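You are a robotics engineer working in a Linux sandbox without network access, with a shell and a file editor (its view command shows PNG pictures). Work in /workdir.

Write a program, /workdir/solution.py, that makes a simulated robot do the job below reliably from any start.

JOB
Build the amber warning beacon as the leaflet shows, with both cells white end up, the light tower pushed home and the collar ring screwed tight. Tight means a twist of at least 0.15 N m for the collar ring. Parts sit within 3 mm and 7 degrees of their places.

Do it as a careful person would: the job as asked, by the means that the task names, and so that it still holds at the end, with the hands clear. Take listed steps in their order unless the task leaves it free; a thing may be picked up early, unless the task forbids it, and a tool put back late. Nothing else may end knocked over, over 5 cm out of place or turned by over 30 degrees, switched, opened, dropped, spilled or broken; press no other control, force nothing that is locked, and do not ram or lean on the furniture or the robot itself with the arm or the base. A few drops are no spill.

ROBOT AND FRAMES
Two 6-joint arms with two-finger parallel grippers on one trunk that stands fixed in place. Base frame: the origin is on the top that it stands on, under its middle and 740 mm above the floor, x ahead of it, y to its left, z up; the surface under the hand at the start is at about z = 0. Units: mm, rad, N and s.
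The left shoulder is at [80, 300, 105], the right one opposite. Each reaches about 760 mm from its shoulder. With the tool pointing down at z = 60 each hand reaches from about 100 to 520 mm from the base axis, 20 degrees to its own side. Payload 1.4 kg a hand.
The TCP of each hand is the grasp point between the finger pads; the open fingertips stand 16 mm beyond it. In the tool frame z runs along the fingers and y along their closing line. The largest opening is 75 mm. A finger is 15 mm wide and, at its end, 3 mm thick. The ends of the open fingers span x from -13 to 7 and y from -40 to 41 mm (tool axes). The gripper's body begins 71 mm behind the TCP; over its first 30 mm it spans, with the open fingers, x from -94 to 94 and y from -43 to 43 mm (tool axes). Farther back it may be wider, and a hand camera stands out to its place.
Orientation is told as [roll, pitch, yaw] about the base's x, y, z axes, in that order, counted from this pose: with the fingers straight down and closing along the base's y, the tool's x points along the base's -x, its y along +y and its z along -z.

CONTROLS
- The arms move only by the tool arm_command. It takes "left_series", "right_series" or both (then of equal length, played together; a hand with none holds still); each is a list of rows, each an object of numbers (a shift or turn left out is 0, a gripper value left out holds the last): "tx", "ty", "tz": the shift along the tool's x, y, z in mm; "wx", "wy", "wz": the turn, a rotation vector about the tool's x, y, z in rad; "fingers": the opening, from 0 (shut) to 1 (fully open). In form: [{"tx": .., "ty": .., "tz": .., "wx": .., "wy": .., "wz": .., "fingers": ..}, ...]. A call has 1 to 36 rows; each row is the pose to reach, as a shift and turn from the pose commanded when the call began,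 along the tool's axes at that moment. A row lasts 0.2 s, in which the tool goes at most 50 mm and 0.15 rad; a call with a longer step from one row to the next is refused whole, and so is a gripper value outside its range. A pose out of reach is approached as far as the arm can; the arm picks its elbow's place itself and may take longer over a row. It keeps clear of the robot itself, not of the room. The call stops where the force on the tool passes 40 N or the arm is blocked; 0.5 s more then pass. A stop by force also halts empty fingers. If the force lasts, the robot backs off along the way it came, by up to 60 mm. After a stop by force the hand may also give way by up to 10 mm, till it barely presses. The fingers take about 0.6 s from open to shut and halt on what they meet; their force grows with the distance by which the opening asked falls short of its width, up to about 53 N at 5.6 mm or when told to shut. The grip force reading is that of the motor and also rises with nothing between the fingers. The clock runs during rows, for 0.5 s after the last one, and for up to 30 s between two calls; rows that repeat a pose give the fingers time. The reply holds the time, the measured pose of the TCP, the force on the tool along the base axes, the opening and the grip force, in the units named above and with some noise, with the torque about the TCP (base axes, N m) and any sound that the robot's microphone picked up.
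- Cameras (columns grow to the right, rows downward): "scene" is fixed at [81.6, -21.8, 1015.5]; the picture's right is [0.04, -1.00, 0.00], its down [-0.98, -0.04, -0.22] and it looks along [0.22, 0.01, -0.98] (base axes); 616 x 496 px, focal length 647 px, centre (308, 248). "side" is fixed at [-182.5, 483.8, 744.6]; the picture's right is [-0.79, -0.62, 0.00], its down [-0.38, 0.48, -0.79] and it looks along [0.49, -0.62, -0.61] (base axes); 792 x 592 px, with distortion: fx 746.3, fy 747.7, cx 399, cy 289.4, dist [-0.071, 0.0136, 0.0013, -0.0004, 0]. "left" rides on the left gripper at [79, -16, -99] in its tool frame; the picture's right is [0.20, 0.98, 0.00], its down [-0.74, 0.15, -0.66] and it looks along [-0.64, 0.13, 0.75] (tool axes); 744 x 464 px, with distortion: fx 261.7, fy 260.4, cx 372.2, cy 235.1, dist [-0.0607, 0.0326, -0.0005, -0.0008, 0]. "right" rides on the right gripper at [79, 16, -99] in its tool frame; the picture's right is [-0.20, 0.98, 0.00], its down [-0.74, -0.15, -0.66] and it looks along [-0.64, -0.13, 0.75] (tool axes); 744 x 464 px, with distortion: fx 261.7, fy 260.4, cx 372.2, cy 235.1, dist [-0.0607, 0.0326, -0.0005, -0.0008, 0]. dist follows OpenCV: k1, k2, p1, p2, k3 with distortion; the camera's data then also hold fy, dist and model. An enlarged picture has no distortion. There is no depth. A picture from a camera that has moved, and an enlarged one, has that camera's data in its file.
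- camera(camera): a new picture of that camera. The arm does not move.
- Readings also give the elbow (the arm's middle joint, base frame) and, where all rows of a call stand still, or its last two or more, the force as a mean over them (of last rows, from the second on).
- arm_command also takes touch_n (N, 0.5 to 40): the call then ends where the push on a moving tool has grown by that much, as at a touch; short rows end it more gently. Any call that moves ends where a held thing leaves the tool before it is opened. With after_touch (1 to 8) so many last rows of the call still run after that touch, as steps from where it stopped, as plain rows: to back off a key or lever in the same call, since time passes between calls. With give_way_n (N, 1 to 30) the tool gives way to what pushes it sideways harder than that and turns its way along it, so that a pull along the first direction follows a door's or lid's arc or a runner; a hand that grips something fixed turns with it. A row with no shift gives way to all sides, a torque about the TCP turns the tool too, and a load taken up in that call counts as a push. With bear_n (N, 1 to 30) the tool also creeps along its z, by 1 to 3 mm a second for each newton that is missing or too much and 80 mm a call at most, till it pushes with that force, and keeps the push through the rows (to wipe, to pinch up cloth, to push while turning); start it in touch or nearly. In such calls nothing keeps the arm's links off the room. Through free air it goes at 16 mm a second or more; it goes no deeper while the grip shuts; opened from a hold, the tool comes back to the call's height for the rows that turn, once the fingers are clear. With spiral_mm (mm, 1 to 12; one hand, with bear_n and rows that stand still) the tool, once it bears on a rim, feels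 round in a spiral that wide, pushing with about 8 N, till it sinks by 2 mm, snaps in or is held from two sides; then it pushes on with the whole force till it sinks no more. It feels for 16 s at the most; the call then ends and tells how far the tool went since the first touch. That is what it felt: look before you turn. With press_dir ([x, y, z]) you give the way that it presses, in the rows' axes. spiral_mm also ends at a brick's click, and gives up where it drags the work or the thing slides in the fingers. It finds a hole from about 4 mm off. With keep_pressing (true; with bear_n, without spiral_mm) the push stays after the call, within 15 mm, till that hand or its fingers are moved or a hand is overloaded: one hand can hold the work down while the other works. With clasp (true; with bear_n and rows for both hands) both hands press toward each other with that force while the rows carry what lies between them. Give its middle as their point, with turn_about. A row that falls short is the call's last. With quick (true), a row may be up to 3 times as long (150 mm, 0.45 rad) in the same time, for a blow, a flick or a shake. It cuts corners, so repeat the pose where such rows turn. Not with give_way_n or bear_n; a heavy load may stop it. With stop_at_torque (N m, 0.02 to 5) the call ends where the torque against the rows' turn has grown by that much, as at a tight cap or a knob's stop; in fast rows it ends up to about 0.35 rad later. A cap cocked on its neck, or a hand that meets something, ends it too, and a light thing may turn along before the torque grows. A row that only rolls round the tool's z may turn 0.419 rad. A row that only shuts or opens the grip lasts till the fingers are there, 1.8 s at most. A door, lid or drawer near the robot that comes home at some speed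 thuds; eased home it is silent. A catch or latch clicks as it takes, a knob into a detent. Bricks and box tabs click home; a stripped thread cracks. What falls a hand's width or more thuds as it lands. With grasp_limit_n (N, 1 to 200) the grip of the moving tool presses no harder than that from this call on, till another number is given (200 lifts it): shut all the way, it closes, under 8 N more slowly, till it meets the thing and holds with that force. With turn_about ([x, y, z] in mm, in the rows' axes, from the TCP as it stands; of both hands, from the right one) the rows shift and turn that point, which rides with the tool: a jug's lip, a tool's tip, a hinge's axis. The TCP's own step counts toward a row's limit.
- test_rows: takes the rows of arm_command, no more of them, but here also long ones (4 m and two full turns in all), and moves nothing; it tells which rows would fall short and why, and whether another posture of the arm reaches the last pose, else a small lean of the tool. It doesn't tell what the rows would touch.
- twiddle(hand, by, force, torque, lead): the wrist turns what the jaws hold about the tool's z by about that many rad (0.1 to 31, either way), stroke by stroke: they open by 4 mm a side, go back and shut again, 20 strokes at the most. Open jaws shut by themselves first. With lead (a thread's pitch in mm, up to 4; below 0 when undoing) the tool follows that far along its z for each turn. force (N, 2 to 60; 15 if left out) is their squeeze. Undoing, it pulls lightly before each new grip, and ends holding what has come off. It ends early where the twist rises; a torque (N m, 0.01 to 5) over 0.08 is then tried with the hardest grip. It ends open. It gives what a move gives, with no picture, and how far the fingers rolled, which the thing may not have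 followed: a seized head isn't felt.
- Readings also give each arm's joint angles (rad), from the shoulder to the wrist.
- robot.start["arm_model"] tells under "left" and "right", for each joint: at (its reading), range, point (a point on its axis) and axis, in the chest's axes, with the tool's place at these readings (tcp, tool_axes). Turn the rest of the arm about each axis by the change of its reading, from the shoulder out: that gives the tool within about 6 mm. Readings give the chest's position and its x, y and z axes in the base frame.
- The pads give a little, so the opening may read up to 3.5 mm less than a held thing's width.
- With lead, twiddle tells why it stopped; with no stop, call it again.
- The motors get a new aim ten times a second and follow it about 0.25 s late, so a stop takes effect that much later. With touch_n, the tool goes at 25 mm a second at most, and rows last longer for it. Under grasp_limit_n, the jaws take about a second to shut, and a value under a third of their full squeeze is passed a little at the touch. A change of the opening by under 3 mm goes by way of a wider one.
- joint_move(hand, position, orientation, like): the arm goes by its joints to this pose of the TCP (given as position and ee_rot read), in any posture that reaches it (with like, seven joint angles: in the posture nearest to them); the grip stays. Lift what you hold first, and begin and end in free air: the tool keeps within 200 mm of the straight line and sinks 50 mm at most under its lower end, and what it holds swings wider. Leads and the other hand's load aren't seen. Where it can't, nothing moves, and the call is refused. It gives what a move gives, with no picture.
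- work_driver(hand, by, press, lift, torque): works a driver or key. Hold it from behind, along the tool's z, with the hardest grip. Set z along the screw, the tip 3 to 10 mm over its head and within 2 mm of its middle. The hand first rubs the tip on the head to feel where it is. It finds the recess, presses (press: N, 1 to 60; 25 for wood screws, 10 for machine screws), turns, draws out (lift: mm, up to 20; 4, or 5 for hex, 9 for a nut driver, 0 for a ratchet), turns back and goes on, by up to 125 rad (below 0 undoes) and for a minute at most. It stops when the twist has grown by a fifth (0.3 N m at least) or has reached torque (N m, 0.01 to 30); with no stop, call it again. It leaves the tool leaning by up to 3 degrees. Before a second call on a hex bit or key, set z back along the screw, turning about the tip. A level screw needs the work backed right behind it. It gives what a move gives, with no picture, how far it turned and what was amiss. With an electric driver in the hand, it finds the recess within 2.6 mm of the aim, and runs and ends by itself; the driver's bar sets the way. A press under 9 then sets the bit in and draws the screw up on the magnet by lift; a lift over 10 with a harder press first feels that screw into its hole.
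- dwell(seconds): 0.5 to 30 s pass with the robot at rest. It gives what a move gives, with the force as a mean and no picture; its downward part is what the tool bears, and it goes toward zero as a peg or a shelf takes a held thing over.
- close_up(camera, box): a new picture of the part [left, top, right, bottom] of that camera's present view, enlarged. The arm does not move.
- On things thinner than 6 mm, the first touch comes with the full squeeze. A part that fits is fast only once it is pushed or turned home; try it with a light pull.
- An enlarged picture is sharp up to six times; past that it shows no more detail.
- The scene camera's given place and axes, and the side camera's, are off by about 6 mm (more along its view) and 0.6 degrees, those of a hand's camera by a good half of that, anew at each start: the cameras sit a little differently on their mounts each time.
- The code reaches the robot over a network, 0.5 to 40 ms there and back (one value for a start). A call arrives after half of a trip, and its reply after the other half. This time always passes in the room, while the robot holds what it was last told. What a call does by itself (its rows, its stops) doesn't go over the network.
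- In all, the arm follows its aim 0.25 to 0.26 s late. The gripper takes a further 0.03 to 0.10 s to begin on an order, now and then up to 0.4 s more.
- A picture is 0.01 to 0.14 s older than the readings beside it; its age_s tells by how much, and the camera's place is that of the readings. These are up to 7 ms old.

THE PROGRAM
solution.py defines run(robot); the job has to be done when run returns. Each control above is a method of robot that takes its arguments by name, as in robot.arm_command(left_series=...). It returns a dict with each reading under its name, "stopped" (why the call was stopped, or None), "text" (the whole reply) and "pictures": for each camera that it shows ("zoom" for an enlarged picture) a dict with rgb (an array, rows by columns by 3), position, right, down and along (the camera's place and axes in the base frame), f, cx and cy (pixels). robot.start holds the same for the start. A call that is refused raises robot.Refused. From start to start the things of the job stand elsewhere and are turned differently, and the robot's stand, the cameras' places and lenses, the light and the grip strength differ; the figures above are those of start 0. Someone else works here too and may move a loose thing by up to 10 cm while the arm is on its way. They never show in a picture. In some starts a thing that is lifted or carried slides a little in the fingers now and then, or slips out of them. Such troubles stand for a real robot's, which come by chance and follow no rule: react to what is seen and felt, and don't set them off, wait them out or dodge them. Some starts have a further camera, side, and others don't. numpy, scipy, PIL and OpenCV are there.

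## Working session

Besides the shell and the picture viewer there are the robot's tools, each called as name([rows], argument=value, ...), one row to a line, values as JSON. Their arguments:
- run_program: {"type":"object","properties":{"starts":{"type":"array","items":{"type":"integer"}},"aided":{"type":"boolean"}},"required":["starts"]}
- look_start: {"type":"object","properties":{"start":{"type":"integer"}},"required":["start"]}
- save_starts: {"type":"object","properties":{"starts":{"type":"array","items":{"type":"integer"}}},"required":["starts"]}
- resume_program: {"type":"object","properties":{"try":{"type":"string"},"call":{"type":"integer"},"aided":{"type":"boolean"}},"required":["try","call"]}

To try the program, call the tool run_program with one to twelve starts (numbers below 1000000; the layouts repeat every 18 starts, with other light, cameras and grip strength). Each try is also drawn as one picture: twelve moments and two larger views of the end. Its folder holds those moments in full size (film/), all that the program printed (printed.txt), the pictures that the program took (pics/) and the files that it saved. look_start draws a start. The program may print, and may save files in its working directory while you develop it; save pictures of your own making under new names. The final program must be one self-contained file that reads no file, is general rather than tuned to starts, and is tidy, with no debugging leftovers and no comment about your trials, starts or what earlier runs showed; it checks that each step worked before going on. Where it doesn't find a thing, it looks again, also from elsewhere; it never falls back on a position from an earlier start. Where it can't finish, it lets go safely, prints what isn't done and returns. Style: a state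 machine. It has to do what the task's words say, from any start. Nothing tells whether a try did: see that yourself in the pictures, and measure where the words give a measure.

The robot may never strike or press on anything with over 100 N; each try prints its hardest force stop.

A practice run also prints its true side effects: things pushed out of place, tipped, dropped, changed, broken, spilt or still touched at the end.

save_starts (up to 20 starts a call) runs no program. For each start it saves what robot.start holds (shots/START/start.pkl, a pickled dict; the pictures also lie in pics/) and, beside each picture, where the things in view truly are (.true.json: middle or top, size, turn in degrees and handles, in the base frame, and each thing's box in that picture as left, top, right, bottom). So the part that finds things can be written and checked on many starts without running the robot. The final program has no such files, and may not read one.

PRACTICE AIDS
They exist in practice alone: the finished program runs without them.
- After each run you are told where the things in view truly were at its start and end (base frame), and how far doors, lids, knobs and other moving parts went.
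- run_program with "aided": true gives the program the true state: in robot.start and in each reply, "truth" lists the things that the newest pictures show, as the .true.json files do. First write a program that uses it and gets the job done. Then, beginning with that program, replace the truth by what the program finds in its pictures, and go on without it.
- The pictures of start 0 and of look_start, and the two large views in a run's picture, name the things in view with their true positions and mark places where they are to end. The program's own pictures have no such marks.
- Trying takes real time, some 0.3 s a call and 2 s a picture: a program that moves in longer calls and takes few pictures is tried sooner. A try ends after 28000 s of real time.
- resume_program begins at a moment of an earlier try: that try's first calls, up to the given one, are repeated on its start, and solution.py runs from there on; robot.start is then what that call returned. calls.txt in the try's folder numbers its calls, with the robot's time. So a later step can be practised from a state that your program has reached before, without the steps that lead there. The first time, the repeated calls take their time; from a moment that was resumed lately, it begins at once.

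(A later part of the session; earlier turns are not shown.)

```bash
cd /workdir && cat src/20_vision.py src/35_calib.py src/40_world.py
```

```text
# ---------------------------------------------------------------- pictures and fitting

RAY_STEPS = np.r_[np.arange(0.6, 6, 0.6), np.arange(6, 36, 1.2), np.arange(36, 120, 3.0)]
CUE_WEIGHTS = np.array(list(CUES.values()), np.float32)


def camera_pose(picture):
    axes = np.array([picture["right"], picture["down"], picture["along"]], float).T
    return frame(picture["position"], orthonormal(axes))


class View:
    """A picture with the pose of its camera and the things, as (shape, pose), that may hide others in it."""

    def __init__(self, picture, pose=None, screens=()):
        self.rgb = picture["rgb"].astype(np.float32)
        self.logs = np.log(cv2.GaussianBlur(self.rgb, (0, 0), 1.0) + 12)
        self.size = np.array(self.rgb.shape[1::-1])
        self.pose = camera_pose(picture) if pose is None else pose
        self.focal = np.array([picture["f"], picture.get("fy", picture["f"])], float)
        self.centre = np.array([picture["cx"], picture["cy"]], float) - 0.5
        self.dist = np.array(picture.get("dist", np.zeros(5)), float)
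        self.screens = list(screens)

    @property
    def eye(self):
        return self.pose[:3, 3]

    def project(self, points):
        local = apply(inverse(self.pose), points)
        flat = np.clip(local[..., :2] / np.maximum(local[..., 2:], 1e-3), -3, 3)
        square = (flat ** 2).sum(-1, keepdims=True)
        return flat * (1 + self.dist[0] * square + self.dist[1] * square ** 2) * self.focal + self.centre

    def on_plane(self, pixels, z):
        seen = flat = (np.asarray(pixels, float) - self.centre) / self.focal
        for _ in range(6):
            square = (flat ** 2).sum(-1, keepdims=True)
            flat = seen / (1 + self.dist[0] * square + self.dist[1] * square ** 2)
        rays = np.concatenate([flat, np.ones_like(flat[..., :1])], -1) @ self.pose[:3, :3].T
        return self.eye + rays * (z - self.eye[2]) / np.minimum(rays[..., 2:], -1e-3)

    def scale(self, point):
        """Pixels per mm at a point."""
        return self.focal[0] / max(apply(inverse(self.pose), point)[2], 1.0)

    def holds(self, pixels, margin=3):
        return ((pixels > margin) & (pixels < self.size - 1 - margin)).all(-1)

    def hidden(self, points, screens):
        rays = points[:, None] + RAY_STEPS[:, None] * unit(self.eye - points)[:, None]
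        covered = np.zeros(len(points), bool)
        for shape, pose in screens:
            covered |= (shape.distance(apply(inverse(pose), rays)) < -0.12).any(1)
        return covered

    def read(self, image, pixels):
        pixels = pixels.astype(np.float32)
        return cv2.remap(image, pixels[..., 0], pixels[..., 1], cv2.INTER_LINEAR, borderMode=cv2.BORDER_REPLICATE)


class Trace:
    """The points of a shape's edges that a view shows, with their places and normals in the picture."""

    def __init__(self, view, shape, pose, chosen=None):
        points, tangents, sides, keep = shape.sample(apply(inverse(pose), view.eye))
        points = apply(pose, points)
        if chosen is None:
            chosen = np.flatnonzero(keep)
            chosen = chosen[~view.hidden(points[chosen], [(shape, pose)] + view.screens)]
        self.chosen, self.points, self.cues = chosen, points[chosen], shape.cues[chosen]
        self.pixels = view.project(self.points)
        ahead = unit(view.project(self.points + 0.1 * tangents[chosen] @ pose[:3, :3].T) - self.pixels)
        inward = view.project(self.points + 0.1 * unit(sides[chosen]) @ pose[:3, :3].T) - self.pixels
        normals = ahead[:, ::-1] * [1, -1]
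        self.normals = normals * np.sign((normals * inward).sum(1))[:, None]


def find_edges(view, trace, reach):
    """For each traced point: how far along its normal the picture's edge lies, and how strong that edge is."""
    half = int(np.ceil(reach)) + 4
    offsets = np.arange(-half, half + 1)
    along = trace.normals[:, ::-1] * [1, -1]
    pixels = trace.pixels[:, None] + offsets[:, None] * trace.normals[:, None]
    colours = np.mean([view.read(view.rgb, pixels + k * along[:, None]) for k in (-2, -1, 0, 1, 2)], 0)
    signal = (np.log(colours + 12) * CUE_WEIGHTS[trace.cues][:, None]).sum(-1)
    rise = 3 * ndimage.gaussian_filter1d(signal, 1.2, axis=1, order=1, mode="nearest")
    peaks = (rise >= np.roll(rise, 1, 1)) & (rise >= np.roll(rise, -1, 1)) & (np.abs(offsets) <= half - 4)
    merit = np.where(peaks, np.tanh(rise / 0.4), -1) * np.exp(-(offsets / reach) ** 2)
    best, rows = merit.argmax(1).clip(4, 2 * half - 4), np.arange(len(merit))
    window = colours[rows[:, None], best[:, None] + np.arange(-4, 5)]
    step = window[:, 6] - window[:, 2]
    slopes = np.maximum((np.diff(window, axis=1) * step[:, None]).sum(-1), 0) ** 2
    slopes *= [0.2, 0.8, 1, 1, 1, 1, 0.8, 0.2]
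    fine = (slopes * np.arange(-3.5, 4)).sum(1) / np.maximum(slopes.sum(1), 1e-6)
    strength = np.where(merit[rows, best] > 0, rise[rows, best], 0) * view.holds(trace.pixels)
    return offsets[best] + fine, strength


class Fit:
    """A fitted pose, the share of edge points that were met, and the pose's information matrix."""

    def __init__(self, pose, quality=0.0, count=0, information=None):
        self.pose, self.quality, self.count = pose, quality, count
        self.information = np.zeros((6, 6)) if information is None else information


def fit(view, shape, pose, spread, reach=2.0):
    """Draws a shape's edges onto those of the picture. `spread` tells how well the pose is known: six
    deviations (shift and turn, base axes) or their covariance; `reach` is the first search range in mm."""
    spread = np.asarray(spread, float)
    prior = np.diag(1 / spread ** 2) if spread.ndim == 1 else np.linalg.inv(spread)
    if not shape.period:
        prior[3:, 3:] += 1e6 * np.outer(pose[:3, 2], pose[:3, 2])
    scale, start, chosen = view.scale(pose[:3, 3]), pose, None
    ranges = np.geomspace(max(reach * scale, 2.5), max(0.3 * scale, 2.0), 7)
    for turn, span in enumerate(ranges):
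        trace = Trace(view, shape, pose, None if turn in (0, 3) else chosen)
        chosen = trace.chosen
        if len(chosen) < 8:
            return Fit(start)
        gaps, strength = find_edges(view, trace, span)
        arms = trace.points - pose[:3, 3]
        moves = [np.broadcast_to(axis, arms.shape) for axis in np.eye(3)] + [np.cross(axis, arms) for axis in np.eye(3)]
        jacobian = np.stack([((view.project(trace.points + 1e-3 * move) - trace.pixels) * trace.normals).sum(1) / 1e-3
                             for move in moves], 1)
        trust = np.clip((strength - 0.05) / 0.25, 0, 1)
        twist, drift = np.zeros(6), twist_to(start, pose)
        for width in np.geomspace(span, max(span / 4, 0.9), 5):
            weights = trust / (1 + ((gaps - jacobian @ twist) / width) ** 2) ** 2 / (2 * width) ** 2
            information = (jacobian.T * weights) @ jacobian
            twist = np.linalg.solve(information + prior, (jacobian.T * weights) @ gaps - prior @ drift)
        pose = nudged(pose, twist)
    met = (np.abs(gaps - jacobian @ twist) < max(0.22 * scale, 1.2)) & (strength > 0.12)
    shown = view.holds(trace.pixels)
    return Fit(pose, met.sum() / max(shown.sum(), 0.5 * len(shown)), int(met.sum()), information)


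def search(view, shape, pose, radius, grain=1.5):
    """Slides a shape over the picture, by up to `radius` mm on the level; gives the best score and pose."""
    trace = Trace(view, shape, pose)
    if len(trace.chosen) < 8:
        return -1.0, pose
    centre = trace.points.mean(0)
    scale = view.scale(centre)
    gap = max(grain * scale * 0.8, 1.0)
    steps = np.arange(-np.ceil(radius / grain), np.ceil(radius / grain) + 1) * grain
    shifts = np.array([(x, y, 0) for x in steps for y in steps if np.hypot(x, y) <= radius + 1e-6])
    slides = view.project(centre + shifts) - view.project(centre)
    some = slice(None, None, max(1, len(trace.chosen) // 110))
    pixels, normals = trace.pixels[some] + slides[:, None], gap * trace.normals[some]
    contrast = view.read(view.logs, pixels + normals) - view.read(view.logs, pixels - normals)
    scores = (np.tanh((contrast * CUE_WEIGHTS[trace.cues[some]]).sum(-1) / 0.5) * view.holds(pixels)).mean(1)
    return float(scores.max()), shifted(pose, shifts[scores.argmax()])


def find(view, shape, pose, doubt):
    """Searches for a shape as far from `pose` as the covariance `doubt` allows, and fits it."""
    radius = 3 * np.sqrt(max(doubt[0, 0], doubt[1, 1]))
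    period = 2 * np.pi if tilt_of(pose) > 1 else shape.period
    steps = int(min(3 * np.sqrt(doubt[5, 5]), period / 2) / (12 * DEG))
    guesses = [nudged(pose, np.r_[np.zeros(5), k * 12 * DEG]) for k in range(-steps, steps + 1)]
    found = [search(view, shape, guess, radius, np.clip(radius / 10, 0.8, 2.5)) for guess in guesses]
    guesses = [guess for _, guess in sorted(found, key=lambda item: -item[0])[:4]] + [pose]
    guesses = [fit(view, shape, guess, doubt, np.clip(radius / 5, 1.5, 3)).pose for guess in guesses]
    return max((fit(view, shape, guess, doubt, 1.0) for guess in guesses), key=lambda result: result.quality)


# ---------------------------------------------------------------- calibration

POSE_NOISE = np.r_[[0.7] * 3, [0.25 * DEG] * 3]
UNKNOWN = np.r_[[40.0] * 3, [0.5] * 3]


def fit_noise(result, eye):
    """The covariance of a fitted pose. Its distance from the eye hangs on the exact size of its outline."""
    depth = np.r_[0.004 * (result.pose[:3, 3] - eye), 0, 0, 0]
    return 4 * np.linalg.inv(result.information + np.diag(UNKNOWN ** -2.0)) + np.outer(depth, depth)


class Landmark:
    """A thing for as long as it stays put: its best pose, and the first guess with its deviations."""

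    def __init__(self, pose, spread):
        self.pose, self.guess, self.spread = pose, pose, np.asarray(spread, float)


class Calibration:
    """Finds the errors of both arms and the poses of landmarks from all that the hand cameras have seen."""

    def __init__(self, arms):
        self.arms, self.sightings, self.landmarks = arms, [], []
        self.covariance = None
        self.solve()

    def add(self, arm, landmark, result):
        if landmark not in self.landmarks:
            self.landmarks.append(landmark)
        pose = arm.pose
        lever = np.eye(6)
        lever[:3, 3:] = -cross_matrix(result.pose[:3, 3] - pose[:3, 3])
        noise = fit_noise(result, arm.camera[:3, 3]) + (lever * POSE_NOISE ** 2) @ lever.T
        self.sightings.append((arm, arm.joints, inverse(pose) @ result.pose, np.linalg.inv(noise), landmark))
        self.solve()

    def columns(self, item):
        if item in self.arms:
            return 18 * self.arms.index(item) + np.arange(18)
        return 18 * len(self.arms) + 6 * self.landmarks.index(item) + np.arange(6)

    def solve(self):
        for turn in range(4 if len(self.sightings) < 12 else 2):
            size = 18 * len(self.arms) + 6 * len(self.landmarks)
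            normal, gradient = np.zeros((size, size)), np.zeros(size)

            def weigh(columns, jacobian, residual, weight):
                normal[np.ix_(columns, columns)] += jacobian.T @ weight @ jacobian
                gradient[columns] += jacobian.T @ weight @ residual

            for arm in self.arms:
                weigh(self.columns(arm), np.eye(18), arm.errors, np.diag(ARM_ERRORS ** -2.0))
                tip = arm.pose_at(arm.home)[:3, 3]
                weigh(self.columns(arm), arm.error_jacobian(arm.home, tip)[:3], tip - arm.chain(arm.home)[0][:3, 3],
                      np.eye(3) / 7.0 ** 2)
            for mark in self.landmarks:
                weigh(self.columns(mark), np.eye(6), twist_to(mark.guess, mark.pose), np.diag(mark.spread ** -2.0))
            for index, (arm, q, seen, weight, mark) in enumerate(self.sightings):
                pose = arm.pose_at(q) @ seen
                residual = twist_to(mark.pose, pose)
                fresh = turn == 0 and index == len(self.sightings) - 1
                trust = 1.0 if fresh else 1 / (1 + residual @ weight @ residual / 16)
                weigh(np.r_[self.columns(arm), self.columns(mark)],
                      np.hstack([arm.error_jacobian(q, pose[:3, 3]), -np.eye(6)]), residual, trust * weight)
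            self.covariance = np.linalg.inv(normal)
            step = -self.covariance @ gradient
            for arm in self.arms:
                arm.errors = arm.errors + step[self.columns(arm)]
            for mark in self.landmarks:
                mark.pose = nudged(mark.pose, step[self.columns(mark)])

    def doubt(self, arm, landmark):
        """The covariance of a landmark's pose as this arm's camera will see it now."""
        jacobian, columns = arm.error_jacobian(arm.joints, landmark.pose[:3, 3]), self.columns(arm)
        own = np.diag(4 * POSE_NOISE ** 2)
        if landmark in self.landmarks:
            jacobian, columns = np.hstack([jacobian, -np.eye(6)]), np.r_[columns, self.columns(landmark)]
        else:
            own = own + np.diag(landmark.spread ** 2)
        return jacobian @ self.covariance[np.ix_(columns, columns)] @ jacobian.T + own


# ---------------------------------------------------------------- the table and what stands on it

ROUGH = np.array([12.0, 12.0, 0.3, 0.004, 0.004, 1.5])
NUDGED = np.array([1.5, 1.5, 0.3, 0.004, 0.004, 0.04])
TRAVEL_HEIGHTS = (50, 75, 100, 130, 170)


class Obstacle:
    """Something to keep away from; `margin` allows for how roughly its place is known."""

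    def __init__(self, solids, pose=np.eye(4), margin=0.0):
        self.shape, self.pose, self.margin, self.parent = Shape([], solids), pose, margin, None


class Part:
    """A part of the beacon. It rests somewhere (`mark`), or it rides at `local` on a hand or on the base."""

    def __init__(self, kind, pose, spread=ROUGH):
        self.kind, self.shape, self.fitted = kind, SHAPES[kind], False
        self.rest(pose, spread)

    def rest(self, pose, spread):
        self.mark, self.parent, self.local, self.margin = Landmark(pose, spread), None, None, spread[0]

    def ride(self, parent, pose):
        self.mark, self.parent, self.local, self.margin = None, parent, inverse(parent.pose) @ pose, 0.0

    @property
    def pose(self):
        return self.mark.pose if self.parent is None else self.parent.pose @ self.local

    @property
    def points(self):
        return apply(self.pose, self.shape.cloud)

    @property
    def lying(self):
        return tilt_of(self.pose) > 1


class World:
    """Knows what is where, and finds clear ways for the arms."""

    def __init__(self, arms):
        self.arms, self.parts, self.obstacles = arms, [], []
        self.fixtures = [Obstacle([Tube(52, 0, 45), Tube(42, 0, 110), Tube(25, 0, 600)])]
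        self.fixtures += [Obstacle([Tube(48, 0, 140, at=arm.foot[:2]), Box(arm.foot * [1, 1, 0] - [48, 102, 0],
                                                                           arm.foot * [1, 1, 0] + [28, 102, 8])])
                          for arm in arms]

    def hand(self, arm, q, opening, load=None):
        """The hand at these joint angles as spheres, with what it carries: a (shape, pose in the tool frame)."""
        rows = hand_spheres(round(opening), arm.side)
        if load:
            cloud = apply(load[1], load[0].cloud)
            rows = np.vstack([rows, np.c_[cloud, np.zeros(len(cloud))]])
        return np.c_[apply(arm.pose_at(q), rows[:, :3]), rows[:, 3]]

    def room(self, arm, q, opening, load=None, skip=()):
        """The least gap between the arm at these joint angles and anything but the table and the parts in `skip`."""
        hand, links = self.hand(arm, q, opening, load), arm.link_spheres(q)
        body = np.vstack([hand, links])
        gaps = [sphere_gap(hand[hand[:, 3] > 0], links[:4]) + 8]
        skip = [*skip, arm]
        for thing in self.fixtures + self.obstacles + self.parts:
            if not carried_by(thing, skip):
                spheres = hand if thing in self.fixtures[1:] else body
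                gaps.append(gap_to(spheres, thing.shape, thing.pose) - thing.margin)
        for other in self.arms:
            if other is not arm:
                gaps.append(sphere_gap(body[body[:, 3] > 0], other.outline) - 25)
        return min(gaps)

    def raised(self, arm, q, opening, load, height):
        """The posture with the hand lifted until all of it is `height` above the table."""
        low, high = np.minimum(arm.limits[:, 0] + 0.06, q), np.maximum(arm.limits[:, 1] - 0.06, q)
        for _ in range(30):
            if lowest(self.hand(arm, q, opening, load)) >= height:
                break
            higher = arm.solve(shifted(arm.chain(q)[0], 9 * UP))
            q = np.clip(q - [0, 0.025, 0, 0, 0, 0] if higher is None else higher, low, high)
        return q

    def ways(self, arm, goal, opening, load):
        """Lists of postures that lead to `goal`: over the top of the parts at first, then by ever wider detours."""
        start, chance = arm.joints, np.random.default_rng(0)
        if norm(arm.pose_at(goal)[:3, 3] - arm.pose[:3, 3]) < 60:
            yield [goal]
        ends = [[self.raised(arm, q, opening, load, height) for q in (start, goal)] for height in TRAVEL_HEIGHTS]
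        for height, (a, b) in zip(TRAVEL_HEIGHTS, ends):
            count = int(np.abs(b - a).max() / 0.35) + 2
            yield [self.raised(arm, q, opening, load, height) for q in np.linspace(a, b, count)] + [goal]
        for spread in np.linspace(0.2, 1.0, 400):
            a, b = ends[chance.integers(len(ends))][0], ends[chance.integers(len(ends))][1]
            detour = chance.normal(0, spread * np.array([0.3, 0.4, 0.5, 0.6, 0.5, 0.5]))
            vias = [np.clip(a + share * (b - a) + detour, *(arm.limits + [0.1, -0.1]).T)
                    for share in np.sort(chance.random(chance.integers(1, 3)))]
            if all(arm.solve(arm.chain(q)[0]) is not None and abs(q[4]) < 1.2 for q in vias):
                yield [a] + [self.raised(arm, q, opening, load, TRAVEL_HEIGHTS[1]) for q in vias] + [b, goal]

    def route(self, arm, goal, opening):
        """Postures that lead to `goal` with room to spare."""
        start, load = arm.joints, arm.held and (arm.held.shape, arm.held.local)
        opening = max(opening, arm.opening)
        needed = [min(20.0, self.room(arm, q, opening, load) - 2) for q in (start, goal)]
        floor = min(20.0, *(lowest(self.hand(arm, q, opening, load)) - 2 for q in (start, goal)))

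        def clear(q):
            gap = min(20.0, *(least + 40 * np.abs(q - end).max() for least, end in zip(needed, (start, goal))))
            return lowest(self.hand(arm, q, opening, load)) > floor and self.room(arm, q, opening, load) > gap

        for waypoints in self.ways(arm, goal, opening, load):
            legs = zip([start] + waypoints, waypoints)
            steps = np.vstack([np.linspace(a, b, int(np.abs(b - a).max() / 0.04) + 2)[1:] for a, b in legs])
            if all(clear(q) for offset in (4, 0, 2, 6, 1, 3, 5, 7) for q in steps[offset::8]):
                return waypoints
        raise Setback(f"no clear way for the {arm.side} arm")

    def travel(self, arm, goal, fingers=None):
        """Takes an arm to a pose, or to joint angles."""
        q = goal if goal.ndim == 1 else arm.joints_for(goal)
        if q is None:
            raise Setback(f"a pose is out of the {arm.side} arm's reach")
        waypoints = self.route(arm, q, fingers or 0)
        kept = [b for a, b in zip([arm.joints] + waypoints, waypoints) if np.abs(b - a).max() > 1e-6]
        arm.sweep(kept or [q], fingers)


def carried_by(thing, others):
    """Whether a thing is one of the others, or rides on one of them."""
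    return thing in others or (getattr(thing, "parent", None) is not None and carried_by(thing.parent, others))


def gap_to(spheres, shape, pose):
    return float((shape.distance(apply(inverse(pose), spheres[:, :3])) - spheres[:, 3]).min())


def sphere_gap(some, others):
    return float((np.linalg.norm(some[:, None, :3] - others[:, :3], axis=-1) - some[:, None, 3] - others[:, 3]).min())


def lowest(spheres):
    return float((spheres[:, 2] - spheres[:, 3]).min())
```

```bash
cd /workdir && cat src/50_plan.py src/60_skills.py
```

```text
# ---------------------------------------------------------------- choosing grasps and places

class Handling:
    """How a kind of part is taken and put in. Heights are in mm above its foot, or above its seat for `stops`."""

    def __init__(self, width, tips, spare, force, stops=(), releases=(0,), lying=None):
        self.width, self.tips, self.spare, self.force = width, tips, spare, force
        self.stops, self.releases, self.lying = stops, releases, lying


HANDLING = {
    "base": Handling(54.6, 22.0, 20, 25),
    "cell": Handling(15.0, 18.0, 16, 20, (26, 18.5), (3, 7, 10), lying=19.5),
    "board": Handling(12.0, 4.6, 16, 20, (20, 11)),
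    "tower": Handling(13.0, 14.0, 16, 30, (20, 11), lying=10.5),
    "seal": Handling(49.7, -1.0, 14, 2, (68, 26, 11), (2,)),
    "lens": Handling(44.0, 22.0, 20, 15, (62, 26, 11), lying=42.0),
    "collar": Handling(58.5, 8.0, 16, 20, (72, 44, 10)),
}
TIP_EDGE, TIP_HALF = np.array([1.15, 0, FINGERTIP]), 5.85
YAWS = np.arange(24) * 15 * DEG


class Grasp:
    """A pose of the tool in a part's frame. Grasps of one `family` lead to the same choice of poses at the seat."""

    def __init__(self, part, tip, yaw, pitch, width, cost, family):
        turn = rot(UP * yaw) @ rot([0, pitch, 0]) @ TOOL_DOWN
        tool = frame(tip + UP * TIP_HALF * abs(np.sin(pitch)) - turn @ TIP_EDGE, turn)
        self.local, self.width, self.cost, self.family = inverse(part.pose) @ tool, width, cost, family
        self.opening = min(width + HANDLING[part.kind].spare, FULL_OPENING)
        self.rise = max(part.points[:, 2].max() - tip[2], 0) + 14


def grasps(part):
    handling, pose = HANDLING[part.kind], part.pose
    if part.lying:
        footward = np.arctan2(-pose[1, 2], -pose[0, 2])
        tip = apply(pose, UP * handling.lying) * [1, 1, 0] + UP * max(pose[2, 3] - 5.0, 1.8)
        return [Grasp(part, tip, footward + back * np.pi, pitch * DEG, handling.width,
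                      abs(pitch - (35 if back else -35)) / 30 + 1.5 * back, (back, pitch))
                for back in (0, 1) for pitch in (-35, -30, -24, -12, 0, 12, 24, 30, 35)]
    tip, pitches = apply(pose, UP * handling.tips), (0, -12, -24, -35, 15)
    if part.kind in ("board", "tower"):
        widths = (12.0, 17.0) if part.kind == "board" else (13.0, 13.0)
        return [Grasp(part, tip, yaw_of(pose) + k * np.pi / 2, pitch * DEG, widths[k % 2], abs(pitch) / 25, (k, pitch))
                for k in range(4) for pitch in pitches]
    return [Grasp(part, tip, yaw_of(pose) + yaw, pitch * DEG, handling.width, abs(pitch) / 25,
                  (yaw, pitch) if part.shape.period else pitch) for yaw in YAWS for pitch in pitches]


class Plan:
    """An arm takes a part by `grasp` and puts it at `seat` on the base, or else down at `spot` on the table."""

    def __init__(self, arm, grasp, seat=None, release=0.0, spot=None):
        self.arm, self.grasp, self.seat, self.release, self.spot = arm, grasp, seat, release, spot


class Planner:
    def __init__(self, world):
        self.world, self.arms = world, world.arms

    @property
    def base(self):
        return next(part for part in self.world.parts if part.kind == "base")

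    def strain(self, arm, tool, opening, gap, load=None, skip=()):
        """How awkward a pose of the tool is; infinite where it is out of reach or nearer than `gap` to anything."""
        q = arm.joints_for(tool, 3 * DEG)
        if q is None or lowest(self.world.hand(arm, q, opening)) < 1.2:
            return np.inf
        room = self.world.room(arm, q, opening, load, skip)
        if room < gap:
            return np.inf
        return (2 * max(0, 1 - arm.slack(q) / (20 * DEG)) ** 2 + 2 * max(0, 1 - room / (4 * gap)) ** 2
                + 0.15 * abs(q[5]) + 0.15 * abs(q[4]))

    def pick_cost(self, arm, part, pose, grasp):
        tool = pose @ grasp.local
        cost = grasp.cost + self.strain(arm, tool, grasp.opening, 4, skip=[part])
        if cost < np.inf:
            cost += 0.3 * self.strain(arm, shifted(tool, UP * grasp.rise), grasp.opening, 6, skip=[part])
        return cost

    def seats(self, part):
        """Where a part may go, in the base's frame."""
        fitted = [other for other in self.world.parts if other.fitted]
        if part.kind == "cell":
            taken = [other.local[0, 3] for other in fitted if other.kind == "cell"]
            places = [(x, 0, WELL_FLOOR) for x in (-WELL_X, WELL_X) if all(abs(x - other) > 5 for other in taken)]
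        else:
            places = [(0, 0, SEAT_HEIGHTS[part.kind])]
        return [upright(place, yaw) for place in places for yaw in ((0, np.pi) if part.shape.period else YAWS)]

    def best_seat(self, arm, part, local, width, enough=0.0):
        """The cost, seat and height of release that suit a part held with the tool at `local`."""
        handling, best = HANDLING[part.kind], (np.inf, None, None)
        for seat, (rank, release) in itertools.product(self.seats(part), enumerate(handling.releases)):
            tool = self.base.pose @ seat @ local
            cost = 0.5 * rank
            if cost < best[0]:
                cost += self.strain(arm, shifted(tool, UP * release), width + 4, 1.0, skip=[part])
            if cost < best[0]:
                cost += 0.3 * self.strain(arm, shifted(tool, UP * handling.stops[0]), width + 4, 2.0, skip=[part])
            if cost < best[0]:
                best = cost, seat, release
            if best[0] < enough:
                break
        return best

    def picks(self, part, arms):
        """The best way of taking a part for each arm and family of grasps, as (cost, arm, grasp), best first."""
        best = {}
        for arm, grasp in itertools.product(arms, grasps(part)):
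            cost = self.pick_cost(arm, part, part.pose, grasp) + arm.handicap
            if cost < best.get((arm, grasp.family), [np.inf])[0]:
                best[arm, grasp.family] = cost, arm, grasp
        return sorted(best.values(), key=first)

    def direct(self, part):
        """The best plan that takes a part from where it is to its seat, if there is one."""
        best = np.inf, None
        for cost, arm, grasp in self.picks(part, self.arms):
            if cost < best[0]:
                more, seat, release = self.best_seat(arm, part, grasp.local, grasp.width)
                if cost + more < best[0]:
                    best = cost + more, Plan(arm, grasp, seat, release)
        return best

    def spots(self, part, ideal):
        """Free places on the table, those nearest to `ideal` first."""
        reach = np.linalg.norm(part.points[:, :2] - part.pose[:2, 3], axis=1).max()
        places = np.array([(x, y, 2.0) for x in range(130, 421, 15) for y in range(-480, 121, 15)], float)
        for thing in self.world.fixtures + self.world.obstacles + self.world.parts:
            if not carried_by(thing, [part]):
                places = places[thing.shape.distance(apply(inverse(thing.pose), places)) > reach + thing.margin + 20]
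        return places[np.argsort(np.linalg.norm(places[:, :2] - ideal[:2], axis=1))] * [1, 1, 0]

    def moved(self, part, place, turn):
        """The pose of a part when it is turned and set down at another place on the table."""
        height = part.pose[2, 3] if part.lying else 0.0
        return frame(place + UP * height, rot(UP * turn) @ part.pose[:3, :3])

    def finals(self, part, within=0.0):
        """The grasps by which a part can be put on its seat, as (cost, arm, grasp): the best, and all within so much."""
        options = [(grasp.cost + arm.handicap, arm, grasp) for arm, grasp in itertools.product(self.arms, grasps(part))]
        seat_costs, found, best = {}, [], np.inf
        for cost, arm, grasp in sorted(options, key=first):
            if cost > best + within:
                break
            if (arm, grasp.family) not in seat_costs:
                seat_costs[arm, grasp.family] = self.best_seat(arm, part, grasp.local, grasp.width, enough=0.5)[0]
            found.append((cost + seat_costs[arm, grasp.family], arm, grasp))
            best = min(best, found[-1][0])
        return sorted((item for item in found if item[0] < min(best + within + 1e-6, np.inf)), key=first)

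    def carry(self, part, picks, pose, limit):
        """The best of these picks by which a part can also be set down at `pose`, as a plan."""
        costs = [(cost + self.pick_cost(arm, part, pose, grasp) - grasp.cost, arm, grasp) for cost, arm, grasp in picks]
        cost, arm, grasp = min(costs, key=first, default=(np.inf, None, None))
        return Plan(arm, grasp, spot=pose) if cost < np.inf and cost < picks[0][0] + limit else None

    def staged(self, part):
        """A plan that sets a part down where and how it can be taken straight to its seat."""
        finals, picks = self.finals(part, 0.3), self.picks(part, self.arms)[:4]
        finals = finals[::max(1, len(finals) // 6)]
        for limit in (0.8, 2.0, 6.0) if finals and picks else ():
            foot = finals[0][1].foot
            ideal = foot + unit((part.pose[:3, 3] - foot) * [1, 1, 0]) * 310
            for place, turn in itertools.product(self.spots(part, ideal)[:120:4], sorted(wrapped(YAWS), key=abs)):
                pose = self.moved(part, place, turn)
                if any(self.pick_cost(arm, part, pose, grasp) < grasp.cost + limit for _, arm, grasp in finals):
                    plan = self.carry(part, picks, pose, limit)
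                    if plan:
                        return plan
        raise Setback(f"no way to take the {part.kind} to its place")

    def site_cost(self, pose, parts, limit=np.inf):
        """How awkward it is to fit these parts with the base at this pose."""
        base, mark, total = self.base, self.base.mark, 0.0
        base.mark = Landmark(pose, NUDGED)
        for part in sorted(parts, key=lambda part: not part.lying):
            if total < limit:
                total += min(map(first, self.finals(part)), default=np.inf)
        base.mark = mark
        return total

    def site(self, parts):
        """A plan that sets the base where these parts are easier to fit; None if it stands well enough."""
        base, picks = self.base, self.picks(self.base, self.arms)
        best = self.site_cost(base.pose, parts) - 1.2, None
        if not picks or best[0] < 0.4 * len(parts) - 1.2:
            return None
        foot, here = picks[0][1].foot, base.pose[:3, 3] * [1, 1, 0]
        ideal = foot + unit((here - foot) * [1, 1, 0]) * 285
        for place, side in itertools.product([here, *self.spots(base, ideal)[:240:6]], (-30 * DEG, 30 * DEG)):
            turn = wrapped(np.arctan2(*(place - foot)[1::-1]) + side - yaw_of(base.pose), np.pi)
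            pose, effort = self.moved(base, place, turn), norm(place - here) / 300
            cost = effort + self.site_cost(pose, parts, best[0] - effort)
            plan = self.carry(base, picks[:12], pose, 2.0) if cost < best[0] else None
            if plan:
                best = cost, plan
        return best[1]

    def viewpoints(self, arm, part, yaws=(0, -0.7, 0.7, -1.4, 1.4)):
        """Poses of the tool from which the hand's camera sees a part well, the best first."""
        points = part.points
        target = np.array([*points[:, :2].mean(0), points[:, 2].max()])
        outward = np.arctan2(*(target - arm.foot)[1::-1])
        for gap, yaw, pitch in itertools.product((40, 60, 85), yaws, (0, -18, -35, -50)):
            turn = rot(UP * (outward + yaw)) @ rot([0, pitch * DEG, 0]) @ TOOL_DOWN
            tool = frame(target - turn @ [12, 0, FINGERTIP + gap], turn)
            if self.strain(arm, tool, FULL_OPENING, 12) < 3:
                yield tool


# ---------------------------------------------------------------- looking, taking and putting

MIN_QUALITY = 0.45
GIVE = 0.23
GRIP_DOUBT = np.array([0.5, 0.3, 0.5, 0.015, 0.03, 0.015])
SLIP_DOUBT = np.array([2.5, 0.6, 2.5, 0.03, 0.12, 0.03])
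SEAT_DOUBT = np.array([1.0, 1.0, 2.0, 0.04, 0.04, 0.04])


def turned_doubt(spread, pose):
    """The covariance, in base axes, of deviations that are given along the axes of a pose."""
    axes = np.kron(np.eye(2), pose[:3, :3])
    return (axes * spread ** 2) @ axes.T


class Hands:
    """The skills that the job is made of."""

    def __init__(self, link):
        self.link = link
        self.arms = [Arm(link, "right"), Arm(link, "left")]
        self.world, self.calibration = World(self.arms), Calibration(self.arms)
        self.planner = Planner(self.world)
        self.grip = None

    def look(self, arm, *parts, astray=0.0):
        """Measures parts in one enlarged picture; `astray` allows for their having moved by so many mm.
        Gives their poses as they are seen from the hand, and None for a part that is not seen."""
        extra = np.diag((astray * np.array([1, 1, 0.2, 0.002, 0.002, 0.03]) / 3) ** 2)
        doubts = [self.doubt(arm, part) + extra for part in parts]
        pad = 2 + 3 * np.sqrt(max(max(doubt[0, 0], doubt[1, 1]) for doubt in doubts))
        view, tool = arm.snap(np.vstack([part.points for part in parts]), pad), arm.pose
        fingers, results = (Shape([], [Fingers(arm.opening, 1.2)]), tool), {}
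        for part, doubt in zip(parts, doubts):
            expected = results[part.parent].pose @ part.local if part.parent in results else part.pose
            view.screens = [fingers] + [(other.shape, other.pose) for other in self.world.parts if other is not part
                                        and other.margin < 5 and norm(other.pose[:2, 3] - part.pose[:2, 3]) < 100]
            result = find(view, part.shape, expected, doubt)
            if result.quality >= MIN_QUALITY:
                results[part] = result
        seen = {part: inverse(tool) @ result.pose for part, result in results.items()}
        for part, result in results.items():
            result.pose = arm.pose @ seen[part]
            if part is arm.held:
                seen[part] = self.update_grip(arm, result)
            elif part.mark is not None:
                if part.margin == 0 and norm(result.pose[:2, 3] - part.pose[:2, 3]) > 4:
                    part.rest(nudged(part.pose, twist_to(part.pose, result.pose) * [1, 1, 0, 0, 0, 1]), NUDGED)
                self.calibration.add(arm, part.mark, result)
                part.margin = 0.0
        return [arm.pose @ seen[part] if part in seen else None for part in parts]

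    def doubt(self, arm, part):
        if part.mark is not None:
            return self.calibration.doubt(arm, part.mark)
        return turned_doubt(SLIP_DOUBT, arm.pose) if part is arm.held else np.diag(SEAT_DOUBT ** 2)

    def update_grip(self, arm, result):
        """Weighs a sighting of the held part against how it was taken; a part that has slid is taken as seen."""
        tool = arm.pose
        prior, noise = turned_doubt(GRIP_DOUBT, tool), fit_noise(result, arm.camera[:3, 3])
        change = twist_to(tool @ self.grip, result.pose)
        weighed = np.linalg.solve(prior + noise, change)
        if change @ weighed > 20:
            self.grip = arm.held.local = inverse(tool) @ result.pose
        else:
            arm.held.local = inverse(tool) @ nudged(tool @ self.grip, prior @ weighed)
        return arm.held.local

    def must_see(self, arm, *parts):
        poses = self.look(arm, *parts)
        if any(pose is None for pose in poses):
            poses = self.look(arm, *parts, astray=15)
        for part, pose in zip(parts, poses):
            if pose is None:
                raise Setback(f"the {part.kind} is not where it was expected")
        return poses

    def inspect(self, part):
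        """Looks at a part from close by, with an arm that is calibrated if one can get there."""
        for arm in sorted(self.arms, key=lambda arm: not arm.calibrated):
            for tool in itertools.islice(self.planner.viewpoints(arm, part), 0, 6, 4):
                self.world.travel(arm, tool, FULL_OPENING)
                if self.look(arm, part)[0] is not None:
                    return arm
        raise Setback(f"the {part.kind} is not where it was expected")

    def calibrate(self, arm, part):
        """Looks at the open fingers, and at a part from several sides."""
        arm.find_fingers()
        sightings = 0
        for yaw in (0.0, -0.9, 0.9, 0.3):
            tool = next(self.planner.viewpoints(arm, part, [yaw]), None)
            if tool is not None:
                self.world.travel(arm, tool, FULL_OPENING)
                self.must_see(arm, part)
                sightings += 1
        if sightings < 2:
            raise Setback(f"the {arm.side} hand cannot get a good look at the {part.kind}")
        arm.calibrated = True

    def pick(self, arm, part, grasp):
        handling = HANDLING[part.kind]
        self.world.travel(arm, shifted(part.pose @ grasp.local, UP * grasp.rise), grasp.opening)
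        arm.open_to(grasp.opening)
        pose, = self.must_see(arm, part)
        arm.glide(shifted(pose @ grasp.local, UP * grasp.rise), tolerance=2.0)
        arm.glide(shifted(pose @ grasp.local, UP * 4))
        pose, = self.must_see(arm, part)
        arm.glide(pose @ grasp.local, step=3, tolerance=0.8)
        pose, = self.must_see(arm, part)
        pose = nudged(pose, 0.5 * twist_to(pose, part.pose))
        arm.stay(2, grasp.width + 5)
        arm.stay(1, 0, grasp_limit_n=handling.force)
        if not -5 < arm.opening - grasp.width < 2.5:
            raise Setback(f"the fingers did not close on the {part.kind}")
        part.ride(arm, pose)
        part.local[:3, 3] -= [0, apply(part.local, grasp.local[:3, 3])[1], 0]
        arm.held, self.grip = part, part.local
        arm.glide(shifted(arm.pose, UP * grasp.rise), step=8)
        self.must_see(arm, part)

    def let_go(self, arm, opening, rise):
        """Opens the fingers where they are and draws the hand up; gives the pose in which the part was left."""
        pose, arm.held = arm.held.pose, None
        arm.stay(3, opening)
        return pose

    def put_down(self, arm, part, spot, grasp):
        goal = spot @ inverse(part.local)
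        self.world.travel(arm, shifted(goal, UP * grasp.rise))
        self.must_see(arm, part)
        arm.glide(shifted(spot @ inverse(part.local), UP * 4))
        arm.glide(shifted(spot @ inverse(part.local), -UP * 0.5), step=2)
        self.let_go(arm, grasp.opening, grasp.rise)
        part.rest(spot, NUDGED * [2, 2, 1, 1, 1, 2])
        arm.glide(shifted(arm.pose, UP * grasp.rise))
        self.must_see(arm, part)

    def target(self, arm, part, seat):
        """Looks at the held part and at what it goes on, and gives its seat as seen from the hand."""
        base = self.planner.base
        if part.kind == "tower":
            board = next(other for other in self.world.parts if other.kind == "board")
            _, pose, _ = self.must_see(arm, base, board, part)
            turn = np.pi * round((yaw_of(seat) - yaw_of(board.local)) / np.pi)
            return upright(apply(pose, UP * SOCKET_TOP), yaw_of(pose) + turn)
        return self.must_see(arm, base, part)[0] @ seat

    def align(self, arm, part, seat, height, tolerance):
        """Corrects, look by look, until the held part is right over its seat; gives that seat."""
        for _ in range(8):
            target = self.target(arm, part, seat)
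            twist = twist_to(part.pose, shifted(target, UP * height))
            lever = 14 if part.kind == "board" else 3
            if norm(twist[:2]) + lever * abs(twist[5]) < tolerance and abs(twist[2]) < 1.5 and norm(twist[3:5]) < 0.03:
                break
            arm.glide(shifted(target, UP * height) @ inverse(part.local), step=5)
            tolerance *= 1.12
        return target

    def insert(self, arm, part, seat, release):
        handling, base = HANDLING[part.kind], self.planner.base
        self.world.travel(arm, shifted(base.pose @ seat, UP * handling.stops[0]) @ inverse(part.local))
        target = self.align(arm, part, seat, handling.stops[0], 1.5)
        for height in handling.stops[1:]:
            arm.glide(shifted(target, UP * height) @ inverse(part.local), step=5)
            target = self.align(arm, part, seat, height, 0.45)
        arm.glide(shifted(target, UP * release) @ inverse(part.local), step=2)
        base.rest(base.pose, NUDGED)
        base.margin = 0.0
        target = self.target(arm, part, seat)
        return twist_to(target, part.pose)

    def press_home(self, arm, part):
        """Pushes the held part straight down, harder and harder; tells whether it was heard to snap in."""
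        start, self.link.sounds = arm.pose, []

        def level():
            return frame([*start[:2, 3], arm.pose[2, 3] - 0.5], start[:3, :3])

        for force in (3, 6, 8, 10, 12, 14, 17, 20):
            arm.push(level(), force, part.pose[:3, 3])
            if self.link.sounds:
                arm.push(level(), force + 4, part.pose[:3, 3])
                break
        arm.push(shifted(level(), UP * (0.5 + GIVE * force)), 0, part.pose[:3, 3])
        return any("snap" in sound or "click" in sound for sound in self.link.sounds)
```

```bash
cd /workdir && cat exp/dev.py exp/ecommon.py exp/e3.py exp/common.py sh.sh build.sh; ls runs
```

```text
# ---- practice hooks
import os, pickle, time, sys, traceback
from PIL import Image
np.set_printoptions(precision=2, suppress=True, linewidth=220)
LOG = open('log.txt', 'w'); DEV = dict(n=0, calls=0, t=0.0, views=[], link=None, rec=[])
os.makedirs('my', exist_ok=True)
def log(*a): print('[%d %.0fs]' % (DEV['calls'], DEV['t']), *a, file=LOG, flush=True)
def tw(t): return '%s %s' % (np.asarray(t[:3]).round(2), (np.asarray(t[3:]) / DEG).round(1))
def ps(p): return '%s yaw %.1f tilt %.1f' % (p[:3, 3].round(1), yaw_of(p) / DEG, tilt_of(p) / DEG)
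class Counting:
    def __init__(s, robot): s.robot = robot; s.start = robot.start; s.Refused = robot.Refused
    def __getattr__(s, name):
        f = getattr(s.robot, name)
        def call(**k):
            r = f(**k); DEV['calls'] += 1; DEV['t'] = r.get('time_s', DEV['t'])
            if 'truth' in r: DEV['truth'] = r['truth']
            if name not in ('camera', 'close_up'):
                side = k.get('hand') or ('left' if 'left_series' in k else 'right')
                extra = {a: b for a, b in k.items() if not a.endswith('series')}
                txt = [l for l in r['text'].split('\n') if l and not l.startswith(('left_', 'right_', 'chest', 'time_s', 'truth')) and 'joints allow' not in l]
                log('  ', name[:3], side[0], len(k.get(side + '_series', [])), extra or '', 'F', r[side + '_force'], 'T', r[side + '_torque'], 'w', r[side + '_width'], r[side + '_gripper_force'], r['stopped'] or '', ' | '.join(txt)[:400])
            return r
        return call
def overlay(view, items, text):
    im = (255 * (view.rgb / 255) ** 0.7).astype(np.uint8).copy()
    for shape, pose, screens in items:
        view.screens = screens; t = Trace(view, shape, pose)
        if not len(t.chosen): continue
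        sc = view.scale(pose[:3, 3]); g, s = find_edges(view, t, max(.3 * sc, 2))
        for p, gg, ss in zip(t.pixels, g, s):
            ok = abs(gg) < max(.22 * sc, 1.2) and ss > .12
            cv2.circle(im, tuple(int(round(v * 16)) for v in p), 18, (0, 255, 0) if ok else (255, 0, 255), -1, cv2.LINE_AA, 4)
    cv2.putText(im, text, (4, im.shape[0] - 8), 0, .5, (255, 255, 0), 1, cv2.LINE_AA)
    return im
_find = find
def find(view, shape, pose, doubt):
    r = _find(view, shape, pose, doubt); kind = next((k for k, v in SHAPES.items() if v is shape), '?')
    DEV['views'].append((view, shape, r, list(view.screens), kind, pose, doubt))
    return r
_look = Hands.look
def look(self, arm, *parts, **k):
    DEV['views'] = []; q = arm.joints; tool = arm.pose; out = _look(self, arm, *parts, **k); V = DEV['views']
    name = '%03d_%s' % (DEV['calls'], '_'.join(p.kind for p in parts)); view = V[0][0]
    Image.fromarray(view.rgb.astype(np.uint8)).save('my/%s.png' % name, compress_level=1)
    Image.fromarray(overlay(view, [(v[1], v[2].pose, v[3]) for v in V], name + ' ' + ' '.join('%.2f' % v[2].quality for v in V))).save('my/%s.jpg' % name, quality=85)
    DEV['rec'].append(dict(name=name, side=arm.side, q=q, tool=tool, opening=arm.opening, camera=view.pose, focal=view.focal, centre=view.centre, held=arm.held and arm.held.kind,
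                           fits=[dict(kind=v[4], pose=v[2].pose, quality=v[2].quality, expected=v[5], doubt=v[6]) for v in V], world=[(p.kind, p.pose, p.fitted) for p in self.world.parts]))
    pickle.dump(DEV['rec'], open('rec.pkl', 'wb'))
    for v in V: log('look', v[4], 'q %.2f n %d' % (v[2].quality, v[2].count), 'moved', tw(twist_to(v[5], v[2].pose)), 'sd', np.sqrt(np.diag(v[6]))[:3].round(1), '->', ps(v[2].pose))
    return out
Hands.look = look
def wrap(cls, name, show=None):
    f = getattr(cls, name)
    def g(self, *a, **k):
        log(name.upper(), *[getattr(x, 'kind', None) or getattr(x, 'side', None) or (x if isinstance(x, (int, float, str)) else '') for x in a])
        t0 = time.process_time(); r = f(self, *a, **k)
        if show: log(name, '=>', show(self, r), 'cpu %.1f' % (time.process_time() - t0))
        return r
    setattr(cls, name, g)
def dump(obj, tag):
    class P(pickle.Pickler):
        def persistent_id(s, o):
            if o is obj.link: return ('link',)
            if isinstance(o, type) and o.__name__ in globals() and globals()[o.__name__] is o: return ('cls', o.__name__)
            if isinstance(o, Shape):
                for k, v in SHAPES.items():
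                    if v is o: return ('shape', k)
    for a in obj.arms: a.known_outline = (None, None)
    obj.saved_reply = {k: v for k, v in obj.link.reply.items() if k != 'pictures'}
    with open('state_%d.pkl' % DEV['calls'], 'wb') as f: P(f).dump(obj)
    log('STATE', DEV['calls'], tag)
def undump(path, link):
    class U(pickle.Unpickler):
        def persistent_load(s, i): return link if i[0] == 'link' else globals()[i[1]] if i[0] == 'cls' else SHAPES[i[1]]
    DEV['calls'] = int(path.split('_')[-1][:-4])
    return U(open(path, 'rb')).load()
def shot(link, tag, P=None, half=40, cams=('side', 'scene')):
    for cam in cams:
        pic = link.camera(cam)
        if P is not None:
            v = View(pic); u = v.project(np.array(P, float)); h = max(half * v.scale(np.array(P, float)), v.size[1] / 12); w = h * v.size[0] / v.size[1]
            pic = link.close_up(cam, [u[0] - w, u[1] - h, u[0] + w, u[1] + h])
        Image.fromarray(pic['rgb']).save('my/%03d_%s_%s.png' % (DEV['calls'], tag, cam))
def from_truth(world, start):
    import json, glob
    names = {'beacon base': 'base', 'blue cell': 'cell', 'round flasher board': 'board', 'seal ring': 'seal', 'amber lens': 'lens', 'light tower': 'tower', 'collar ring': 'collar'}
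    T = {}
    for f in glob.glob('/workdir/shots/%d/pics/*.true.json' % (start % 18)):
        for t in json.load(open(f))['things']: T[(t['name'], tuple(t['centre']))] = t
    for t in T.values():
        c = np.array(t['centre'], float); kind = names.get(t['name'])
        if kind and t['tilt'] > 45:
            R = rot(UP * t['yaw'] * DEG) @ rot([np.pi / 2, 0, 0]); world.parts.append(Part(kind, frame([c[0], c[1], 6.65 if kind == 'tower' else 7.5] - R @ [0, 0, 7.7 if kind == 'tower' else 13.3], R)))
        elif kind: world.parts.append(Part(kind, upright([c[0], c[1], t['foot_top_z'][0]], t['yaw'] * DEG)))
        elif t['name'] == 'leaflet': world.obstacles.append(Obstacle([Wedge(210, 270, 25 * DEG)], upright(c * [1, 1, 0], (t['yaw'] + 90) * DEG) @ frame([-97, 0, 0]), 8))
        elif t['name'] == 'parts holder' and c[2] == 15: world.obstacles.append(Obstacle([Box([-45, -80, 0], [45, 80, 16])], upright(c * [1, 1, 0], t['yaw'] * DEG)))
        else: s = np.array(t['size']) / 2 + [8, 8, 0]; world.obstacles.append(Obstacle([Box(-s, s)], upright(c, t['yaw'] * DEG)))
for n in ('pick','insert','align','put_down','inspect','calibrate'): wrap(Hands,n)
def get(H,kind): return next(p for p in H.world.parts if p.kind==kind)
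def fetch(H,part):
    for k in range(3):
        H.inspect(part); t0=time.process_time(); cost,plan=H.planner.direct(part); log('direct',cost,plan and (plan.arm.side,plan.grasp.family,plan.release,ps(plan.seat)),time.process_time()-t0)
        if cost<2.5 and plan.arm.calibrated: break
        plan=H.planner.staged(part); log('staged',plan.arm.side,plan.grasp.family,ps(plan.spot),time.process_time()-t0)
        H.pick(plan.arm,part,plan.grasp); H.put_down(plan.arm,part,plan.spot,plan.grasp)
    H.pick(plan.arm,part,plan.grasp); return plan
def run(robot):
    link=Link(Counting(robot)); H=undump('/workdir/runs/021_start0/state_317.pkl',link); W=H.world; arm=H.arms[0]; base=H.planner.base
    try:
        arm.stay(1,75,grasp_limit_n=200)
        part=get(H,'collar'); plan=H.plan=fetch(H,part); dump(H,'held')
        t=H.insert(arm,part,plan.seat,2); log('inserted',tw(t)); s=arm.pose
        for k in range(5):
            arm.push(frame([*s[:2,3],arm.pose[2,3]-1.5],s[:3,:3]),2,part.pose[:3,3]); log('z',part.pose[2,3])
        a,b=H.look(arm,base,part); log('collar',b is not None and ps(inverse(a)@b))
        shot(link,'collar',base.pose[:3,3]+[0,0,50],50,['side']); dump(H,'in')
    except Exception: log(traceback.format_exc()); print(traceback.format_exc())
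import sys,os,glob,pickle,json,time
from PIL import Image
for f in sorted(glob.glob('/workdir/src/[0-8]*.py')): exec(compile(open(f).read(),f,'exec'))
np.set_printoptions(precision=2,suppress=True,linewidth=200)
def load(run):
    R=pickle.load(open(f'{run}/rec.pkl','rb'))
    for r in R: r['pic']=dict(r['cam'],rgb=np.array(Image.open(f"{run}/{r['file']}").convert('RGB')))
    return R
def draw(view,items,gamma=0.7,text=None):
    im=(255*(view.rgb/255)**gamma).astype(np.uint8).copy()
    for shape,pose in items:
        t=Trace(view,shape,pose)
        if not len(t.chosen): continue
        sc=view.scale(pose[:3,3]); g,s=find_edges(view,t,max(.3*sc,2))
        for p,gg,ss in zip(t.pixels,g,s):
            ok=abs(gg)<max(.22*sc,1.2) and ss>.12
            cv2.circle(im,tuple(int(round(v*16)) for v in p),18,(0,255,0) if ok else (255,0,255),-1,cv2.LINE_AA,4)
    if text: cv2.putText(im,text,(4,im.shape[0]-8),0,.5,(255,255,0),1,cv2.LINE_AA)
    return im
def sheet(ims,out,cols=2,w=None):
    if w: ims=[cv2.resize(i,(w,int(i.shape[0]*w/i.shape[1])),interpolation=cv2.INTER_AREA) for i in ims]
    H=max(i.shape[0] for i in ims);W=max(i.shape[1] for i in ims); M=np.zeros((H*((len(ims)+cols-1)//cols),W*cols,3),np.uint8)
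    for k,i in enumerate(ims): M[k//cols*H:k//cols*H+i.shape[0],k%cols*W:k%cols*W+i.shape[1]]=i
    Image.fromarray(M).save(out)
class FakeLink:
    def __init__(s,start=0): s.reply=pickle.load(open(f'/workdir/shots/{start}/start.pkl','rb'))
def state(path):
    link=FakeLink()
    class U(pickle.Unpickler):
        def persistent_load(s,i): return link if i[0]=='link' else globals()[i[1]] if i[0]=='cls' else SHAPES[i[1]]
    H=U(open(path,'rb')).load(); link.reply={**link.reply,**getattr(H,'saved_reply',{})}; return H
def ps(p): return '%s yaw %.1f tilt %.1f'%(p[:3,3].round(1),yaw_of(p)/DEG,tilt_of(p)/DEG)
def get(H,kind): return next(p for p in H.world.parts if p.kind==kind)
#!/bin/bash
# sh.sh run cols width pattern... -> pics/m1.png
d=$(ls -d runs/$1_*/my); c=$2; w=$3; shift 3; f=""
for p in "$@"; do f="$f $(ls $d/$p)"; done
python mont.py pics/m1.png $c $w $f
#!/bin/bash
# build.sh [dev file]: concatenates src into solution.py; a dev file is appended for practice runs
cd /workdir
cat src/[0-9]*.py | python -c "import sys;print(sys.stdin.read().rstrip())" > solution.py
for f in "$@"; do echo >> solution.py; echo >> solution.py; cat "$f" >> solution.py; done
python -m py_compile solution.py && wc -l solution.py
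002_start0
003_start0
004_start0
005_start0
006_start0
007_start0
008_start0
009_start0
010_start0
011_start0
012_start0
013_start0
014_start0
015_start0
016_start0
017_start0
018_start0
019_start0
020_start0
021_start0
022_start0
```

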